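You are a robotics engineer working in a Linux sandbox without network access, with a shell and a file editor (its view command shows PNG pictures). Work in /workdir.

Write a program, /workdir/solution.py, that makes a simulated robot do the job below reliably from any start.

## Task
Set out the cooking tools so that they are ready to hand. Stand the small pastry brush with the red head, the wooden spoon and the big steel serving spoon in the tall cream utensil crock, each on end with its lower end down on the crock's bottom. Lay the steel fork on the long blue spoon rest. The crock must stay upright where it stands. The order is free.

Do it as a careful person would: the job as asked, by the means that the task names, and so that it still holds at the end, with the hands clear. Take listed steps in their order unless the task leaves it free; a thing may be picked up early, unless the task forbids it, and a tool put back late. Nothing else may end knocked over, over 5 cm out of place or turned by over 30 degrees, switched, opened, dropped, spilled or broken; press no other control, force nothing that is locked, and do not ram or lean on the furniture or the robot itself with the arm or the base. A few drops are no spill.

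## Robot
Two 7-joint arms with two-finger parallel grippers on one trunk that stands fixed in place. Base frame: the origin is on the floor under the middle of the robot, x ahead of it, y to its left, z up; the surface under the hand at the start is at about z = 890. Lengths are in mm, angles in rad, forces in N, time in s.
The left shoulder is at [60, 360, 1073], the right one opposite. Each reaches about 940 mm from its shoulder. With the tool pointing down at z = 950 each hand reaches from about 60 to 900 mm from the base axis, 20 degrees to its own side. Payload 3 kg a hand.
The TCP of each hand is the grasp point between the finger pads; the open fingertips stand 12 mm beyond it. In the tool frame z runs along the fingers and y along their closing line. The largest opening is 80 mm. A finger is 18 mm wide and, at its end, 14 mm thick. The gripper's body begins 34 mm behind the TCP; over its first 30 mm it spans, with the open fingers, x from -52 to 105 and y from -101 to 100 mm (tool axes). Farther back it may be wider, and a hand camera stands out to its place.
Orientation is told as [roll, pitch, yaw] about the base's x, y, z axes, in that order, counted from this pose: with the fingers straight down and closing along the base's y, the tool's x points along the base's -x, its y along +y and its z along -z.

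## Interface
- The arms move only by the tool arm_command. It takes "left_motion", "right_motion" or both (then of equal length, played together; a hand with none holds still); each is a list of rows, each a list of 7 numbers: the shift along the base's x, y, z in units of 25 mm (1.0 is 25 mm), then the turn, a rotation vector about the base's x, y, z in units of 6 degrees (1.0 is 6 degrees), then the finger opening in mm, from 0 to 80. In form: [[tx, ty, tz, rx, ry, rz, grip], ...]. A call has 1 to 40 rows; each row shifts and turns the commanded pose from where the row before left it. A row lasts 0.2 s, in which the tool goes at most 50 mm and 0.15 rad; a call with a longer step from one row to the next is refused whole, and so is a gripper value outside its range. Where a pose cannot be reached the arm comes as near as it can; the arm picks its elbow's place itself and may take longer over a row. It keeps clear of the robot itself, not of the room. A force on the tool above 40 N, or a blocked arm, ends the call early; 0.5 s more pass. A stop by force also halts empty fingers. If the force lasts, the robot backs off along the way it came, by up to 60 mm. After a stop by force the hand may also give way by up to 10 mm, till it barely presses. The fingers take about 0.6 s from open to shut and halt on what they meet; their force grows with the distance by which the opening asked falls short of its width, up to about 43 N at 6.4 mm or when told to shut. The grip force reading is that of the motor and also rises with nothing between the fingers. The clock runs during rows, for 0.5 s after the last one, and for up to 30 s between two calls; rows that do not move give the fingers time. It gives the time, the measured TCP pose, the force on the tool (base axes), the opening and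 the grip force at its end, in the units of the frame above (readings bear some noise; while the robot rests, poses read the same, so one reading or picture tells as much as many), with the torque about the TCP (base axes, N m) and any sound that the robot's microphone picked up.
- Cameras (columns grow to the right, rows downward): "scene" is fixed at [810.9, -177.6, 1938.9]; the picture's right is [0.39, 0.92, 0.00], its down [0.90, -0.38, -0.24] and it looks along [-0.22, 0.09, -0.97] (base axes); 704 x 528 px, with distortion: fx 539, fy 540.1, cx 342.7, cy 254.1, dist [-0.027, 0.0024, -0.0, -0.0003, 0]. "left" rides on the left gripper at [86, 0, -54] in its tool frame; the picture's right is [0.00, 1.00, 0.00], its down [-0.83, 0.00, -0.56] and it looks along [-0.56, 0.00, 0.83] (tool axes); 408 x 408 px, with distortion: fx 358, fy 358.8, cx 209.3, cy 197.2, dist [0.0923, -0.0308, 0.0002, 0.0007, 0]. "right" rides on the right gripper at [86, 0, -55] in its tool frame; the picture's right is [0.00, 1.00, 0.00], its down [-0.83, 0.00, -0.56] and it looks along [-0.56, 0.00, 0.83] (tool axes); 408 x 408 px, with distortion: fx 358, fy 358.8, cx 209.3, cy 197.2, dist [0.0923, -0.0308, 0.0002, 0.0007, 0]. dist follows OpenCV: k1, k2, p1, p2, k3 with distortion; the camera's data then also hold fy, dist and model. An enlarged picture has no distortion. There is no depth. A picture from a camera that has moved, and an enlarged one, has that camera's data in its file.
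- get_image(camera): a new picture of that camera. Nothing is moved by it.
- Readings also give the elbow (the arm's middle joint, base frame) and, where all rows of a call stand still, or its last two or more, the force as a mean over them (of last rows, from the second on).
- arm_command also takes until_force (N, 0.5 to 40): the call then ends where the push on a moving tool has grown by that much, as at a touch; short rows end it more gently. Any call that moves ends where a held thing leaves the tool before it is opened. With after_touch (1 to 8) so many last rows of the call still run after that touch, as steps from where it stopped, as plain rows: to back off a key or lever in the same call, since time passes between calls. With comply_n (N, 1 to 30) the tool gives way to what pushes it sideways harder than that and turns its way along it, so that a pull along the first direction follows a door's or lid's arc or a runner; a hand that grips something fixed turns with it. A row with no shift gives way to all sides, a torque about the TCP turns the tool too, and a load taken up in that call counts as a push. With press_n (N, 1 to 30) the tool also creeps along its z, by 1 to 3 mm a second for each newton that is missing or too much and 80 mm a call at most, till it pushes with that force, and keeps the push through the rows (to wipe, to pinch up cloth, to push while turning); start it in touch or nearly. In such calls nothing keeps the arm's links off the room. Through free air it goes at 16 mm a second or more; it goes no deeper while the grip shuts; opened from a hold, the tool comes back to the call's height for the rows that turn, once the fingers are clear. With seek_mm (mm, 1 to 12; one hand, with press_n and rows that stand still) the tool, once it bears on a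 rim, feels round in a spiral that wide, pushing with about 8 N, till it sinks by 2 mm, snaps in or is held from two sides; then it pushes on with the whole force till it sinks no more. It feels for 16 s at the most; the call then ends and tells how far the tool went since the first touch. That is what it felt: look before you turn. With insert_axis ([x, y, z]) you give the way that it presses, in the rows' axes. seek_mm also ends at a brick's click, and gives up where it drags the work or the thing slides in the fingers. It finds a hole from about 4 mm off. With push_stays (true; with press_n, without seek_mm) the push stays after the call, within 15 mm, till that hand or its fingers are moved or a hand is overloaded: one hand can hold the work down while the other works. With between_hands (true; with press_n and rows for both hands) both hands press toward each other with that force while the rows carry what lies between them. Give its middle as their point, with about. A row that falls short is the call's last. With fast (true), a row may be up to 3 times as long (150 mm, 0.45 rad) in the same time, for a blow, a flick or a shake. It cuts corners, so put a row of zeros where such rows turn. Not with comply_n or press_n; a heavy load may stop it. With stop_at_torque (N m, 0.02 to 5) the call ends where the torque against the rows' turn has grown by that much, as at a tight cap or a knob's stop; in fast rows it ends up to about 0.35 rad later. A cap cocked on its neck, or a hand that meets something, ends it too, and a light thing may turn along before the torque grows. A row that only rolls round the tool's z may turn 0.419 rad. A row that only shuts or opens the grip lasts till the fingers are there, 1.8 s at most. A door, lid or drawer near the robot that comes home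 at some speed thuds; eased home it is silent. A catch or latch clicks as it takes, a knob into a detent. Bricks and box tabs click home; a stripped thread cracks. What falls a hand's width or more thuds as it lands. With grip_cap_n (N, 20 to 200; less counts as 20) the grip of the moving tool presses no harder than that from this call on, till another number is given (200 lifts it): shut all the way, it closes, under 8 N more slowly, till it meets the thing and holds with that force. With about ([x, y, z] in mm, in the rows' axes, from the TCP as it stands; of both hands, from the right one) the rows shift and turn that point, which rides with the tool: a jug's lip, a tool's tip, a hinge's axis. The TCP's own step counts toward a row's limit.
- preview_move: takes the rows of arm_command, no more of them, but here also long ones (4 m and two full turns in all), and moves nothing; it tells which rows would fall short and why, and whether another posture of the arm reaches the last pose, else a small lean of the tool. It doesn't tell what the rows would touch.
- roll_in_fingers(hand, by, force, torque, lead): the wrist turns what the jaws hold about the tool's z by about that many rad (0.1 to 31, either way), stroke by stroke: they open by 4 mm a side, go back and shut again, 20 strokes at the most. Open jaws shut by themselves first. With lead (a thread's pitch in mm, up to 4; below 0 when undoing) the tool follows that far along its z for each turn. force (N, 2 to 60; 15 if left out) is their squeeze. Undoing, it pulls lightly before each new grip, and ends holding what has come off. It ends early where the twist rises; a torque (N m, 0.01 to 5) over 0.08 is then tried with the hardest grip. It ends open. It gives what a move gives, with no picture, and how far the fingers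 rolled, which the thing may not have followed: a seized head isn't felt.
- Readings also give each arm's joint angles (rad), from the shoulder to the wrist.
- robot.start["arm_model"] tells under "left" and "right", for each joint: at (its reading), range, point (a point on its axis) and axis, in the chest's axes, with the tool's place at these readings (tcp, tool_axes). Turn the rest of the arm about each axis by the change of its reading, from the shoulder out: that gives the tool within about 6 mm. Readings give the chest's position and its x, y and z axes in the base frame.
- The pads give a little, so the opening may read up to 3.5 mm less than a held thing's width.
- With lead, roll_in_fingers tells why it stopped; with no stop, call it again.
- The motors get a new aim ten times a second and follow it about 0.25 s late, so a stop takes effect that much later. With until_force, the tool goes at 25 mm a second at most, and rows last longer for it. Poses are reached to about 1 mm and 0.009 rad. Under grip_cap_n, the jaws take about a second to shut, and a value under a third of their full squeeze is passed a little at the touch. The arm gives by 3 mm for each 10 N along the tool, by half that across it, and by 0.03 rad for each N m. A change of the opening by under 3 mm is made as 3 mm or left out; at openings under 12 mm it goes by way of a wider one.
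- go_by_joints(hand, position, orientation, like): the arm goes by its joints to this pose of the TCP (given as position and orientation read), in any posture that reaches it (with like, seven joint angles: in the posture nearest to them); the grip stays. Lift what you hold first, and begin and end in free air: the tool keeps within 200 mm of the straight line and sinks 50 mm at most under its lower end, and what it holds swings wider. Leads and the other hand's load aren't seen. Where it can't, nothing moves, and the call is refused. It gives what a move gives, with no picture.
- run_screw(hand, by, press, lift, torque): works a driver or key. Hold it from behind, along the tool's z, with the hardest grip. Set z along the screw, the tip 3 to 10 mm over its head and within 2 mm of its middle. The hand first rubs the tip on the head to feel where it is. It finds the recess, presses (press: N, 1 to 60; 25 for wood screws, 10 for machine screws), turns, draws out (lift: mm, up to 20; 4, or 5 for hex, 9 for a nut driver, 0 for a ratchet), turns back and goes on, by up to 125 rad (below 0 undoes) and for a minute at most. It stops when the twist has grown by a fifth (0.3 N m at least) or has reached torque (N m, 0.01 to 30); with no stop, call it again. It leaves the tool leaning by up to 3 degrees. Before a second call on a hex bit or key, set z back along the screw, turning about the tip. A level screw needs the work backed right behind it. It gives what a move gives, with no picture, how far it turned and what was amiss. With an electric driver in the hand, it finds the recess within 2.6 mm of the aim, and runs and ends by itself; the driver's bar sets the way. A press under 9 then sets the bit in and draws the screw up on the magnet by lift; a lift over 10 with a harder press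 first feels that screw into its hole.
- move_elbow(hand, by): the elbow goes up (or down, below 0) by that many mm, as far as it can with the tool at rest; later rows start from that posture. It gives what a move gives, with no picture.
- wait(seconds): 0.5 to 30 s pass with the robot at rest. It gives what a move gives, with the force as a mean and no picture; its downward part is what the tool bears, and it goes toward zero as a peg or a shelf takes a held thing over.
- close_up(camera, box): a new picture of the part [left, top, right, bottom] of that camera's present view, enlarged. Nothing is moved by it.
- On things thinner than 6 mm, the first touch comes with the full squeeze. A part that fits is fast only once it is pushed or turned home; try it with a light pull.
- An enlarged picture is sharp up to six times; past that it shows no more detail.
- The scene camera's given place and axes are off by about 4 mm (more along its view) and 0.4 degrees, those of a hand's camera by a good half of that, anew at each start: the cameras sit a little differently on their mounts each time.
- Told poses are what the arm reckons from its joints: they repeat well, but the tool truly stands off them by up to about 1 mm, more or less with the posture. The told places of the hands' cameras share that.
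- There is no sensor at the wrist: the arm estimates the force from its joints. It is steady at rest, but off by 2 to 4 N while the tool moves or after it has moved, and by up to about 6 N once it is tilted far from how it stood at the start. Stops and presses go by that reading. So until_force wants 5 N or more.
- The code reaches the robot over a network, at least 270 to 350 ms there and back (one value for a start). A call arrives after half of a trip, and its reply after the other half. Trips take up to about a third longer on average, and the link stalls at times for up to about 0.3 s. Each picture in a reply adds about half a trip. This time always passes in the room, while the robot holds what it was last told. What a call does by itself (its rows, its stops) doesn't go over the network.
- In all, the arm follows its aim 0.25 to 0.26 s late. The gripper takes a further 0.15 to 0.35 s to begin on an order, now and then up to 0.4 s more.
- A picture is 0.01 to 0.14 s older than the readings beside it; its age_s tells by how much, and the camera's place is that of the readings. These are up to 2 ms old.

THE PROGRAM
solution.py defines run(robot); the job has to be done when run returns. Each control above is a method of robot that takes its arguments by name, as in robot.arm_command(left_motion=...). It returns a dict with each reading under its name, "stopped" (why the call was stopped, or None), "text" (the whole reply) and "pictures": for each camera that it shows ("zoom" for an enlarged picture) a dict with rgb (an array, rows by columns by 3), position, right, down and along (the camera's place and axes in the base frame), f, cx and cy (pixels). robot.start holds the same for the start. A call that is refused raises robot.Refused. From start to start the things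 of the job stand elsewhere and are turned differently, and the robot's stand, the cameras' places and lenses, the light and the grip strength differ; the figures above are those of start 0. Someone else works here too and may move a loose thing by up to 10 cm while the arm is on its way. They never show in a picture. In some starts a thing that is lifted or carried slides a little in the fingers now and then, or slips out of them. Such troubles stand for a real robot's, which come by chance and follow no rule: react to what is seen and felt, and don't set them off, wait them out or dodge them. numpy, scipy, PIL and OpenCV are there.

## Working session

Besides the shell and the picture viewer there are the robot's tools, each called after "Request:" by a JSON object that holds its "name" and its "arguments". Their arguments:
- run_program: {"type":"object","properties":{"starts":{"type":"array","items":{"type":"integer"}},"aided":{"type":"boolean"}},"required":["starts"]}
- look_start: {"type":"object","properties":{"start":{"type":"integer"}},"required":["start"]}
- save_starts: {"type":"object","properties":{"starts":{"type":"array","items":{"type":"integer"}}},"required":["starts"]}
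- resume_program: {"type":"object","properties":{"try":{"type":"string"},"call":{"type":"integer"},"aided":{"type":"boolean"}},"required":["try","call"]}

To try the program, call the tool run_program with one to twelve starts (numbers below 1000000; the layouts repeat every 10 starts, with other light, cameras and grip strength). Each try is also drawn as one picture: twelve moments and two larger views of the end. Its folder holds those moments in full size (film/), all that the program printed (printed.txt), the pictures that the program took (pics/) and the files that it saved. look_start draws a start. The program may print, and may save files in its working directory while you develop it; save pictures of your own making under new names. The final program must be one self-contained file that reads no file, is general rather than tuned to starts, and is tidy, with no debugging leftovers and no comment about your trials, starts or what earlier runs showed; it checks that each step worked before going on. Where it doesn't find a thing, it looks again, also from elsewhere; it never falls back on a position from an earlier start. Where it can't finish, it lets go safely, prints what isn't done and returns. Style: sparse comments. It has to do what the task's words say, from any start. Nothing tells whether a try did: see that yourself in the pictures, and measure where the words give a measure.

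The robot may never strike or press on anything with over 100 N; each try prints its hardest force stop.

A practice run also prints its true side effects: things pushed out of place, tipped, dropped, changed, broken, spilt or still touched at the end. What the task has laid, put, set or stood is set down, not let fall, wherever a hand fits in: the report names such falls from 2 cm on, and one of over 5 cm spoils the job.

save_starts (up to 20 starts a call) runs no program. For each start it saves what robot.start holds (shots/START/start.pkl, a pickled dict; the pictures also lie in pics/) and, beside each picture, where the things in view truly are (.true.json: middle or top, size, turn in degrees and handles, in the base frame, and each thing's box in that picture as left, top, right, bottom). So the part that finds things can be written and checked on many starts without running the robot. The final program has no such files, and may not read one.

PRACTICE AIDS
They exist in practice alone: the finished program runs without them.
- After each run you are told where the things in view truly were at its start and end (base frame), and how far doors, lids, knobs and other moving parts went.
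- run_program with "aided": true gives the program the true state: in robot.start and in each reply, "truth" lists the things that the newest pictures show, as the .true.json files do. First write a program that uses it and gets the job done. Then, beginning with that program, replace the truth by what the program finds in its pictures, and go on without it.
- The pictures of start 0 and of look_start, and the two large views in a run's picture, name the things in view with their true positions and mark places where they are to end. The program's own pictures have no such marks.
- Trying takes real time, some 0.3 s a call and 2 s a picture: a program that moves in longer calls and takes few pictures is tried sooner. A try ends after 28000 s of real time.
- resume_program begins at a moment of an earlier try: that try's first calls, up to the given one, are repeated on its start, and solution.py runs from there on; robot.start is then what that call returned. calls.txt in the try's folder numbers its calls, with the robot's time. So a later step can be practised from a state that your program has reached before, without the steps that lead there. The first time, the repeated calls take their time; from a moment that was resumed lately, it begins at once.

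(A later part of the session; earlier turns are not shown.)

```bash
cd /workdir && cat dev/build.sh && cat dev/head.py && cat dev/vision.py
```

```text
#!/bin/bash
cd /workdir
if [ "$1" = dev ]; then cat dev/head.py dev/vision.py <(echo) dev/kin.py <(echo) dev/motion.py dev/job.py dev/logger.py > solution.py
else cat dev/head.py dev/vision.py <(echo) dev/kin.py <(echo) dev/motion.py dev/job.py | grep -v '^ *LOG(' > solution.py; fi
python3 -m py_compile solution.py && wc -l solution.py
"""Stand three cooking tools in the utensil crock and lay the fork on the spoon rest."""
from itertools import product
from types import SimpleNamespace

import cv2
import numpy as np
from scipy.spatial.transform import Rotation as Rot

COUNTER = 890.
CROCK_HEIGHT, CROCK_FLOOR, CROCK_OUTER, CROCK_INNER = 160., 10., 62.3, 56.3
UP = np.array([0., 0., 1.])
DOWNWARD = np.diag([-1., 1., -1.])
BRUSH, WOODEN, SERVING, FORK = 'pastry brush', 'wooden spoon', 'serving spoon', 'fork'
REST, CROCK = 'spoon rest', 'crock'

# Outlines: distance from the handle's end, half width, height of the edge when lying (mm).
OUTLINES = {
    BRUSH: [(0, 1.5, 7), (2, 5.5, 7), (6, 8.6, 7), (12, 8.9, 7), (60, 7.9, 6), (90, 8.1, 6), (110, 9, 6),
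            (149, 12.8, 6), (150.5, 17.3, 6), (153.5, 18.5, 6), (207.5, 17.7, 5), (208.5, 1, 5)],
    WOODEN: [(0, 1.4, 6), (1.5, 4.6, 6), (6, 6.4, 6), (120, 5.9, 6), (188, 5.5, 7), (195.5, 6, 8), (200, 11, 9),
             (208, 17, 10), (220, 21.8, 11), (232, 23.7, 12), (242, 24, 12), (254, 22.5, 12),
             (266.5, 17.8, 12), (275, 11.5, 13), (279, 5.4, 13)],
    SERVING: [(0, 1.4, 3), (2, 5.6, 3), (7, 8.8, 3), (30, 8.5, 3), (60, 7.6, 5), (100, 6, 11), (140, 4.6, 17),
              (173, 3.8, 20), (184, 4.8, 19.5), (189, 6.5, 19), (193, 15, 18.5), (202, 22.5, 18), (212, 27.2, 18),
              (227, 29, 18), (242, 26, 18.5), (255, 20.3, 19), (264, 13.3, 19), (269, 5, 19)],
    FORK: [(0, 1, 1.5), (2, 4.1, 1.5), (6, 5.4, 1.5), (40, 4.7, 3), (70, 3.9, 6.5), (100, 2.3, 10), (112, 2.3, 10.5),
           (120, 4.6, 10), (128, 8, 8), (136, 10.7, 5), (148, 12.4, 2), (160, 12.2, 1), (172, 11.7, 5),
           (184, 11.1, 12), (196, 10.7, 21)],
    REST: [(0, 4.4, 20), (2.5, 12.3, 21), (10, 19.3, 23), (21.5, 23.8, 23), (88.5, 24.5, 18), (100, 32, 18),
           (114.5, 39, 18), (130, 42.5, 18), (145, 43.4, 18), (160.5, 41.2, 18), (175.5, 35, 18), (187, 24.3, 19),
           (196, 9.3, 19)],
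}
COLOURS = {BRUSH: [(20, 145, 'wood'), (156, 204, 'red')], WOODEN: [(8, 270, 'wood')],
           SERVING: [(8, 260, 'plain')], FORK: [(8, 190, 'plain')], REST: [(10, 185, 'blue')]}


def turn(axis, degrees):
    return Rot.from_rotvec(np.radians(degrees) * np.asarray(axis, float)).as_matrix()


def unit(v):
    return v / np.linalg.norm(v, axis=-1, keepdims=True)


def level(degrees):
    return np.array([np.cos(np.radians(degrees)), np.sin(np.radians(degrees)), 0.])


def heading(v):
    return float(np.degrees(np.arctan2(v[1], v[0])))


def wrap(degrees):
    return (degrees + 180) % 360 - 180


class Shape:
    """Edge and colour samples of a thing in its own frame: x toward the head, z up, origin mid-length."""

    def __init__(self, name):
        self.name = name
        if name == CROCK:
            ring = np.array([level(a) for a in range(0, 361, 5)])
            lines = [ring * CROCK_OUTER + UP * (CROCK_HEIGHT - 3), ring * CROCK_INNER + UP * (CROCK_HEIGHT - 2)]
            self.patches = [('pale', ring[::4] * (CROCK_OUTER + CROCK_INNER) / 2 + UP * CROCK_HEIGHT)]
            self.blanks = np.zeros((0, 3))
        else:
            self.table = np.array(OUTLINES[name], float)
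            self.length = self.table[-1, 0]
            side = self.table - [self.length / 2, 0, 0]
            lines = [side, side * [1, -1, 1]]
            if name == FORK:
                lines += [side[-5:] * [1, k, 1] for k in (-.78, -.4, -.18, .18, .4, .78)]
            self.patches = [(colour, self.spine(np.linspace(a, b, 12))) for a, b, colour in COLOURS[name]]
            beyond = [side[i] * [1, k, 1] + [d, 0, 0] for i, d in ((2, -18), (2, -30), (-1, 12), (-1, 24)) for k in (-1, 1)]
            beside = [self.spine(s) + [0, k * (self.half_width(s) + 10), 0] for s in (30, 60, 100) for k in (-1, 1)]
            self.blanks = np.array(beyond + beside)
        points, tangents, weights = [], [], []
        for i, line in enumerate(lines):
            run = np.r_[0, np.cumsum(np.linalg.norm(np.diff(line, axis=0), axis=1))]
            at = np.arange(0, run[-1], 2.5)
            even = np.stack([np.interp(at, run, c) for c in line.T], 1)
            points.append((even[1:] + even[:-1]) / 2)
            tangents.append(unit(np.diff(even, axis=0)))
            weights.append(np.full(len(at) - 1, 1. if i < 2 else .4))
        self.points, self.tangents, self.weights = map(np.concatenate, (points, tangents, weights))
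        self.slanted = np.abs(self.tangents[:, 1]) > .3

    def spine(self, s):
        s = np.asarray(s, float)
        return np.stack([s - self.length / 2, 0 * s, np.interp(s, self.table[:, 0], self.table[:, 2])], -1)

    def half_width(self, s):
        return np.interp(s, self.table[:, 0], self.table[:, 1])


SHAPES = {name: Shape(name) for name in (CROCK, REST, BRUSH, WOODEN, SERVING, FORK)}


def project(camera, points):
    d = np.asarray(points, float) - camera['position']
    depth = np.maximum(d @ camera['along'], 1.)
    x, y = d @ camera['right'] / depth, d @ camera['down'] / depth
    if camera.get('dist') is not None:
        k1, k2, p1, p2, k3 = camera['dist']
        r = np.minimum(x * x + y * y, 1.5)
        gain = 1 + r * (k1 + r * (k2 + r * k3))
        x, y = x * gain + 2 * p1 * x * y + p2 * (r + 2 * x * x), y * gain + p1 * (r + 2 * y * y) + 2 * p2 * x * y
    return np.stack([camera['cx'] + camera['f'] * x, camera['cy'] + camera.get('fy', camera['f']) * y], -1)


def sample(image, uv, mode=cv2.INTER_LINEAR):
    flat = uv.reshape(-1, 2).astype(np.float32)
    grid = np.pad(flat, ((0, -len(flat) % 1024), (0, 0))).reshape(-1, 1024, 2)
    out = cv2.remap(image, grid, None, mode).reshape(len(grid) * 1024, -1)[:len(flat)]
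    return out.reshape(uv.shape[:-1] + image.shape[2:])


class View:
    """Pictures from one viewpoint, redrawn from straight above as edge directions and colour classes."""
    BINS = 16

    def __init__(self, pictures, low, high, height, scale=.8):
        eye = np.asarray(pictures[0]['position'], float)
        self.low, self.high, self.height, self.scale = np.array(low[:2]), np.array(high[:2]), height, scale
        self.camera = dict(position=eye, right=np.array([0., 1, 0]), down=np.array([1., 0, 0]), along=-UP,
                           f=(eye[2] - height) / scale, cx=(eye[1] - low[1]) / scale, cy=(eye[0] - low[0]) / scale)
        x, y = np.mgrid[low[0]:high[0]:scale, low[1]:high[1]:scale]
        ground = np.stack([x, y, np.full_like(x, height)], -1)
        self.rgb = np.zeros(x.shape + (3,), np.uint8)
        seen = np.zeros(x.shape, bool)
        for picture in pictures:
            uv = project(picture, ground).astype(np.float32)
            free = picture.get('free', np.ones(picture['rgb'].shape[:2], np.uint8))
            inside = cv2.remap(cv2.erode(free, np.ones((3, 3)), borderValue=0), uv, None, cv2.INTER_NEAREST) > 0
            self.rgb[inside] = cv2.remap(picture['rgb'], uv, None, cv2.INTER_CUBIC)[inside]
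            seen |= inside
        self.seen = cv2.erode(seen.astype(np.float32), np.ones((5, 5)))
        log = np.log(cv2.GaussianBlur(self.rgb.astype(np.float32), (0, 0), .6) + 12)
        light, warm, rosy = log.mean(2), log[..., 0] - log[..., 2], log[..., 0] - log[..., 1]
        self.edges = self.edge_field(light, warm, rosy, seen)
        self.colours = self.colour_classes(light, warm, rosy, seen)
        self.responses = None

    def edge_field(self, light, warm, rosy, seen):
        xx = yy = xy = 0
        for channel in (light, 1.5 * cv2.GaussianBlur(warm, (0, 0), .8), 1.5 * cv2.GaussianBlur(rosy, (0, 0), .8)):
            gx, gy = cv2.Scharr(channel, -1, 1, 0), cv2.Scharr(channel, -1, 0, 1)
            xx, yy, xy = xx + gx * gx, yy + gy * gy, xy + gx * gy
        tensor = cv2.GaussianBlur(np.dstack([yy - xx, -2 * xy, xx + yy]), (0, 0), .7)
        grain = np.median(tensor[..., 2][seen]) if seen.any() else 1.
        return tensor[..., :2] / (tensor[..., 2:] + 1.5 * grain + 1e-6) * self.seen[..., None]

    def colour_classes(self, light, warm, rosy, seen):
        light, warm, rosy = (cv2.GaussianBlur(c, (0, 0), 1.2) for c in (light, warm, rosy))
        grey = seen & (np.abs(warm - .15) < .3)
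        if grey.any():
            light, warm, rosy = (c - np.median(c[grey]) for c in (light, warm, rosy))

        def above(value, limit, soft=.08):
            return np.clip((value - limit) / soft + .5, 0, 1)
        classes = dict(wood=above(warm, .3) * above(warm - 1.6 * rosy, .05), blue=above(-warm, .6),
                       red=above(rosy, .35) * above(rosy - .75 * warm, 0), pale=above(light, .15, .3) * above(.3, abs(warm)))
        classes['plain'] = above(.25, warm) * above(.2, rosy) * (1 - classes['blue'])
        return {name: (value * self.seen).astype(np.float32) for name, value in classes.items()}

    def evidence(self, shape, p, R):
        """Edge agreement and visibility of each outline sample, for poses p (n, 3) and R (n, 3, 3)."""
        points = p[:, None] + shape.points @ R.transpose(0, 2, 1)
        uv = project(self.camera, points)
        t = unit(project(self.camera, points + shape.tangents @ R.transpose(0, 2, 1)) - uv)
        edge = sample(self.edges, uv)
        agree = edge[..., 0] * (t[..., 0] ** 2 - t[..., 1] ** 2) + edge[..., 1] * 2 * t[..., 0] * t[..., 1]
        return agree, sample(self.seen, uv)

    def colour_match(self, shape, p, R):
        matches = []
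        for colour, points in shape.patches:
            uv = project(self.camera, p + points @ R.T)
            matches.append((sample(self.colours[colour], uv).sum() + .5) / (sample(self.seen, uv).sum() + 1))
        return min(matches)

    def line_responses(self):
        if self.responses is None:
            small = cv2.resize(self.edges, None, fx=self.scale / 1.25, fy=self.scale / 1.25, interpolation=cv2.INTER_AREA)
            v, u = np.mgrid[-7:8, -7:8]
            self.responses = []
            for a in np.arange(self.BINS) * np.pi / self.BINS:
                along, across = u * np.cos(a) + v * np.sin(a), v * np.cos(a) - u * np.sin(a)
                kernel = np.exp(-.5 * (along / 3.5) ** 2 - .5 * (across / .55) ** 2)
                line = cv2.filter2D(small @ np.float32([np.cos(2 * a), np.sin(2 * a)]), -1, kernel / kernel.sum())
                self.responses.append(cv2.dilate(line, cv2.getStructuringElement(cv2.MORPH_ELLIPSE, (5, 5))))
        return self.responses

    def candidates(self, shape, base, low, high, count=16, step=3.):
        """The likeliest (x, y, yaw) of a thing that lies at height base, its middle between low and high."""
        pad = 60
        x, y = np.mgrid[low[0] - pad * step:high[0] + pad * step:step, low[1] - pad * step:high[1] + pad * step:step]
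        rows, columns = x.shape[0] - 2 * pad, x.shape[1] - 2 * pad
        grids, layers = {}, {}

        def shifted(kind, point):
            z = 6 * round(point[2] / 6)
            if z not in grids:
                grids[z] = project(self.camera, np.stack([x, y, np.full_like(x, base + z)], -1)).astype(np.float32)
            if (kind, z) not in layers:
                image, zoom = (self.colours[kind], 1) if kind in self.colours else (self.line_responses()[kind], self.scale / 1.25)
                layers[kind, z] = cv2.remap(image, (grids[z] + .5) * zoom - .5, None, cv2.INTER_LINEAR)
            i, j = pad + round(point[0] / step), pad + round(point[1] / step)
            return layers[kind, z][i:i + rows, j:j + columns]
        best, best_yaw = np.full((rows, columns), -9., np.float32), np.zeros((rows, columns))
        strong = np.flatnonzero(shape.weights == 1)[::3]
        found = []
        for yaw in [0] if shape.name == CROCK else range(0, 360, 3):
            R = turn(UP, yaw)
            score = np.zeros((rows, columns), np.float32)
            for point, t in zip(shape.points[strong] @ R.T, shape.tangents[strong] @ R.T):
                score += shifted(round(np.arctan2(t[0], t[1]) / np.pi * self.BINS) % self.BINS, point)
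            score /= len(strong)
            for point in shape.blanks @ R.T:
                score -= shifted(round((90 - yaw) / 180 * self.BINS) % self.BINS, point) * (.5 / len(shape.blanks))
            for colour, points in shape.patches:
                score += sum(shifted(colour, point) for point in points[::2] @ R.T) * (.6 / len(points) / len(shape.patches))
            for _ in range(5):
                i, j = np.unravel_index(score.argmax(), score.shape)
                found.append((float(score[i, j]), low[0] + i * step, low[1] + j * step, yaw))
                score[max(i - 7, 0):i + 8, max(j - 7, 0):j + 8] = -9
        kept = []
        for _, *pose in sorted(found, reverse=True):
            if all(np.hypot(pose[0] - k[0], pose[1] - k[1]) > 18 or abs(wrap(pose[2] - k[2])) > 10 for k in kept):
                kept.append(pose)
                if len(kept) == count:
                    break
        return kept

    def refine(self, shape, base, x, y, yaw):
        spin = 0 if shape.name == CROCK else 1
        p = np.array([x, y, base], float)
        for along, across, angle, n in ((8, 4, 3, 4), (2, .8, .6, 2), (.6, .3, .2, 1)):
            k = np.arange(-n, n + 1) / n
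            moves = np.array(list(product(k * (along if spin else across), k * across, np.unique(k * angle * spin))))
            ps, yaws = p + moves[:, :1] * level(yaw) + moves[:, 1:2] * level(yaw + 90), yaw + moves[:, 2]
            agree, seen = self.evidence(shape, ps, turn(UP, yaws[:, None]))
            i = (agree @ shape.weights).argmax()
            p, yaw = ps[i], float(yaws[i])
        share = seen[i] @ shape.weights / shape.weights.sum()
        edge = agree[i] @ shape.weights / shape.weights.sum() / max(share, .7)
        colour = self.colour_match(shape, p, turn(UP, yaw))
        if spin:
            straight = SimpleNamespace(points=shape.points, tangents=shape.tangents * [1, 0, 0] + [1e-6, 0, 0])
            gain = agree[i] - self.evidence(straight, p[None], turn(UP, yaw)[None])[0][0]
            edge += .5 * np.clip(gain[shape.slanted].mean(), -.4, .3) - .15
        return SimpleNamespace(name=shape.name, p=p, yaw=wrap(yaw), edge=edge, colour=colour, share=share,
                               score=edge * min(1, .2 + colour))

    def find(self, name, base, low, high):
        shape = SHAPES[name]
        found = [self.refine(shape, base, *pose) for pose in self.candidates(shape, base, low, high)]
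        return sorted(found, key=lambda thing: -thing.score)
```

```bash
cd /workdir && cat dev/kin.py dev/motion.py
```

```text
class Chain:
    """Kinematics of one arm, for many postures at once."""
    def __init__(self, model, start):
        origin, axes = np.array(start['chest position']), np.array(start['chest axes'])
        self.at = np.array(model['at'])
        self.low, self.high = np.array(model['range']).T
        self.points = origin + np.array(model['point']) @ axes
        self.axes = np.array(model['axis']) @ axes
        self.axes /= np.linalg.norm(self.axes, axis=1, keepdims=True)
        self.tcp = origin + np.array(model['tcp']) @ axes
        self.tool = Rot.from_matrix((np.array(model['tool_axes']) @ axes).T).as_matrix()
        self.cross = [np.cross(np.eye(3), a) for a in self.axes]

    def forward(self, q):
        q = np.atleast_2d(q)
        R, t = np.tile(np.eye(3), (len(q), 1, 1)), np.zeros((len(q), 3))
        points, axes = [], []
        for i, K in enumerate(self.cross):
            points.append(R @ self.points[i] + t)
            axes.append(R @ self.axes[i])
            a = (q[:, i] - self.at[i])[:, None, None]
            R = R @ (np.eye(3) + np.sin(a) * K + (1 - np.cos(a)) * (K @ K))
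            t = points[-1] - R @ self.points[i]
        return R @ self.tcp + t, R @ self.tool, np.stack(points, 1), np.stack(axes, 1)

    def seed(self, p, R):
        q = np.tile([0, .3, 0, 1.7, 0, 1.1, 0], (len(p), 1))
        d = p - 200 * R[:, :, 2] - self.points[0]
        q[:, 0] = np.arctan2(d[:, 1], d[:, 0]) * self.axes[0, 2]
        _, Rq, _, axes = self.forward(q)
        w = Rot.from_matrix(Rq.transpose(0, 2, 1) @ R).as_quat()
        twist = 2 * np.arctan2(w[:, 2], w[:, 3]) * np.sum(axes[:, 6] * Rq[:, :, 2], 1)
        middle = (self.low[6] + self.high[6]) / 2
        q[:, 6] = (twist - middle + np.pi) % (2 * np.pi) - np.pi + middle
        return q

    def solve(self, p, R, q=None, steps=60, margin=.12):
        p, R = np.reshape(p, (-1, 3)), np.reshape(R, (-1, 3, 3))
        q = self.seed(p, R) if q is None else np.array(np.broadcast_to(q, (len(p), 7)))
        low, high = self.low + margin, self.high - margin
        low[3] = max(low[3], .62)
        q = np.clip(q, low, high)
        for i in range(steps + 1):
            pq, Rq, points, axes = self.forward(q)
            e = np.hstack([(p - pq) / 300, Rot.from_matrix(R @ Rq.transpose(0, 2, 1)).as_rotvec()])
            if i == steps:
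                return q, np.linalg.norm(e, axis=1) < .004
            J = np.concatenate([np.cross(axes, pq[:, None] - points) / 300, axes], 2).transpose(0, 2, 1)
            pull = np.clip(low + .4 - q, 0, None) - np.clip(q - high + .4, 0, None)
            pull[:, 2] -= .15 * q[:, 2]
            pull *= .3 * (i < steps - 10)
            free = np.ones_like(q)
            for _ in range(2):
                Jf = J * free[:, None]
                rest = e - (Jf @ pull[..., None])[..., 0]
                dq = (Jf.transpose(0, 2, 1) @ np.linalg.solve(Jf @ Jf.transpose(0, 2, 1) + .002 * np.eye(6), rest[..., None]))[..., 0] + pull * free
                free = free * ~(((q <= low) & (dq < 0)) | ((q >= high) & (dq > 0)))
            dq *= np.minimum(1, .3 / (np.abs(dq).max(1, keepdims=True) + 1e-9))
            q = np.clip(q + dq, low, high)

# The hand as spheres (x, y, z, radius) in the tool frame.
HAND = np.array(
    [(k * x, y, z, 0) for z, x in ((-35, 17), (-60, 22), (-85, 26), (-104, 28)) for k in (-1, 1)
     for y in np.linspace(-101, 101, 13)]
    + [(x, y, z, 0) for x in (-52, -30) for y in (-18, 0, 18) for z in (-45, -83)]
    + [(x, y, z, 0) for x, z in ((75, -62), (85, -55), (94, -49), (110, -70), (90, -84), (52, -77)) for y in (-13, 13)]
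    + [(0, 0, z, 52) for z in (-145, -185, -225)] + [(0, y, -125, 28) for y in (-65, 65)], float)
CAMERA_AT, CAMERA_ALONG = np.array([86., 0, -54]), np.array([-.56, 0, .83])


class Setback(Exception):
    """A step did not work out; the thing is looked for and tried again."""


def fingers(opening):
    return np.array([(i * x, k * (opening / 2 + y), z, 0) for i in (-1, 1) for k in (-1, 1)
                     for x, y, z in ((9, 0, 12), (9, 14, 12), (9, 14, -7), (11, 27, -25))], float)


def placed(spheres, p, R):
    """Spheres of a body at poses p (n, 3) and R (n, 3, 3), as (n, spheres, 4)."""
    p, R = np.reshape(p, (-1, 3)), np.reshape(R, (-1, 3, 3))
    centres = p[:, None] + spheres[:, :3] @ R.transpose(0, 2, 1)
    return np.concatenate([centres, np.broadcast_to(spheres[:, 3:], centres.shape[:2] + (1,))], 2)


def gap(spheres, others):
    if not len(others):
        return np.full(len(spheres), 999.)
    a, b = spheres[..., :3], others[:, :3]
    squared = (a * a).sum(-1)[..., None] + (b * b).sum(-1) - 2 * a @ b.T
    return (np.sqrt(np.maximum(squared, 0)) - spheres[..., 3:] - others[:, 3]).min((1, 2))


def body(name):
    shape = SHAPES[name]
    s = np.linspace(0, shape.length, 22)
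    width = shape.half_width(s)
    radius = np.minimum(width, 8)
    return np.vstack([np.c_[shape.spine(s) + np.outer(k * (width - radius), [0, 1, 0]), radius] for k in (-1, 0, 1)])


class Arm:
    def __init__(self, robot, side, readings):
        self.robot, self.side, self.readings = robot, side, readings
        self.sign = 1 if side == 'left' else -1
        self.chain = Chain(robot.start['arm_model'][side], robot.start)
        self.shoulder = self.chain.points[0]
        self.rest_posture = self.chain.solve(self.shoulder + [280, 290 * self.sign, 150], turn(UP, 45 * self.sign) @ DOWNWARD)[0][0]
        self.opening, self.load = 80., None
        self.aim = self.pose()

    def pose(self):
        angles = self.readings[self.side + '_orientation']
        return np.array(self.readings[self.side + '_position']), Rot.from_euler('xyz', angles).as_matrix() @ DOWNWARD

    def joints(self):
        return np.array(self.readings[self.side + '_joint angles'])

    def width(self):
        return self.readings[self.side + '_grip_width']

    def links(self, q):
        _, _, points, axes = self.chain.forward(q)
        shoulder, elbow, wrist = points[:, 0], points[:, 3], points[:, 4]
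        centres = [shoulder + (elbow - shoulder) * k for k in (0, .5, 1)] + [elbow + (wrist - elbow) * k for k in (.25, .5, .75)]
        centres += [wrist + axes[:, 5] * k for k in (-65, 0, 65)] + [points[:, 6]]
        return np.concatenate([np.stack(centres, 1), np.full((len(points), len(centres), 1), 68.)], 2)

    def rows(self, poses, step):
        rows, (p0, R0) = [], self.aim
        for p, R in poses:
            shift, spin = p - p0, np.degrees(Rot.from_matrix(R @ R0.T).as_rotvec())
            n = int(max(1, np.ceil(np.linalg.norm(shift) / step), np.ceil(np.linalg.norm(spin) / min(7, step / 2.5))))
            rows += [[*(shift / n / 25).tolist(), *(spin / n / 6).tolist(), self.opening]] * n
            p0, R0 = p, R
        return rows

    def can_glide(self, *poses):
        reply = self.robot.preview_move(**{self.side + '_motion': self.rows(poses, 40)[:40]})
        return 'would fall short' not in reply['text']

    def glide(self, *poses, step=25., touch=None):
        """Go straight through the poses; False if the hand was stopped or fell short."""
        rows = self.rows(poses, step)
        options = {'until_force': touch} if touch else {}
        for i in range(0, len(rows), 40):
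            reply = self.robot.arm_command(**{self.side + '_motion': rows[i:i + 40]}, **options)
            self.readings.update(reply)
            if reply['stopped']:
                self.aim = self.pose()
                return False
        arrived = np.linalg.norm(self.pose()[0] - poses[-1][0]) < 4
        self.aim = poses[-1] if arrived else self.pose()
        return arrived

    def shift(self, by, **options):
        return self.glide((self.aim[0] + by, self.aim[1]), **options)

    def grip(self, opening):
        self.opening = float(opening)
        self.readings.update(self.robot.arm_command(**{self.side + '_motion': [[0] * 6 + [self.opening]] * 3}))

    def swing(self, q):
        p, R = (v[0] for v in self.chain.forward(q)[:2])
        angles = Rot.from_matrix(R @ DOWNWARD).as_euler('xyz')
        try:
            reply = self.robot.go_by_joints(hand=self.side, position=p.tolist(), orientation=angles.tolist(), like=q.tolist())
        except self.robot.Refused as refusal:
            raise Setback(f'the {self.side} arm has no way there ({refusal})')
        self.readings.update(reply)
        self.aim = self.pose() if reply['stopped'] else (p, R)
        if reply['stopped']:
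            raise Setback(f'the {self.side} arm was stopped on its way')

    def picture(self):
        """A picture from the hand's camera, with the fingers and what they hold marked as not free."""
        picture = dict(self.robot.get_image(camera=self.side)['pictures'][self.side])
        picture['free'] = np.ones(picture['rgb'].shape[:2], np.uint8)
        p, R = self.pose()
        tips = fingers(self.width())[:, :3] * [1.15, 1, 1.1]
        parts = [tips[tips[:, 1] * k > 0] for k in (-1, 1)]
        if self.load is not None:
            corners = self.load[:, :3].reshape(3, -1, 3)[::2] + np.array([-1, 1])[:, None, None] * self.load[None, :22, 3:] * [0, 1.2, 0]
            parts += [corners[:, i:i + 2].reshape(-1, 3) for i in range(21)]
        for part in parts:
            points = p + part @ R.T
            if ((points - picture['position']) @ picture['along']).min() > 15:
                cv2.fillConvexPoly(picture['free'], cv2.convexHull(project(picture, points).astype(np.int32)), 0)
        return picture
```

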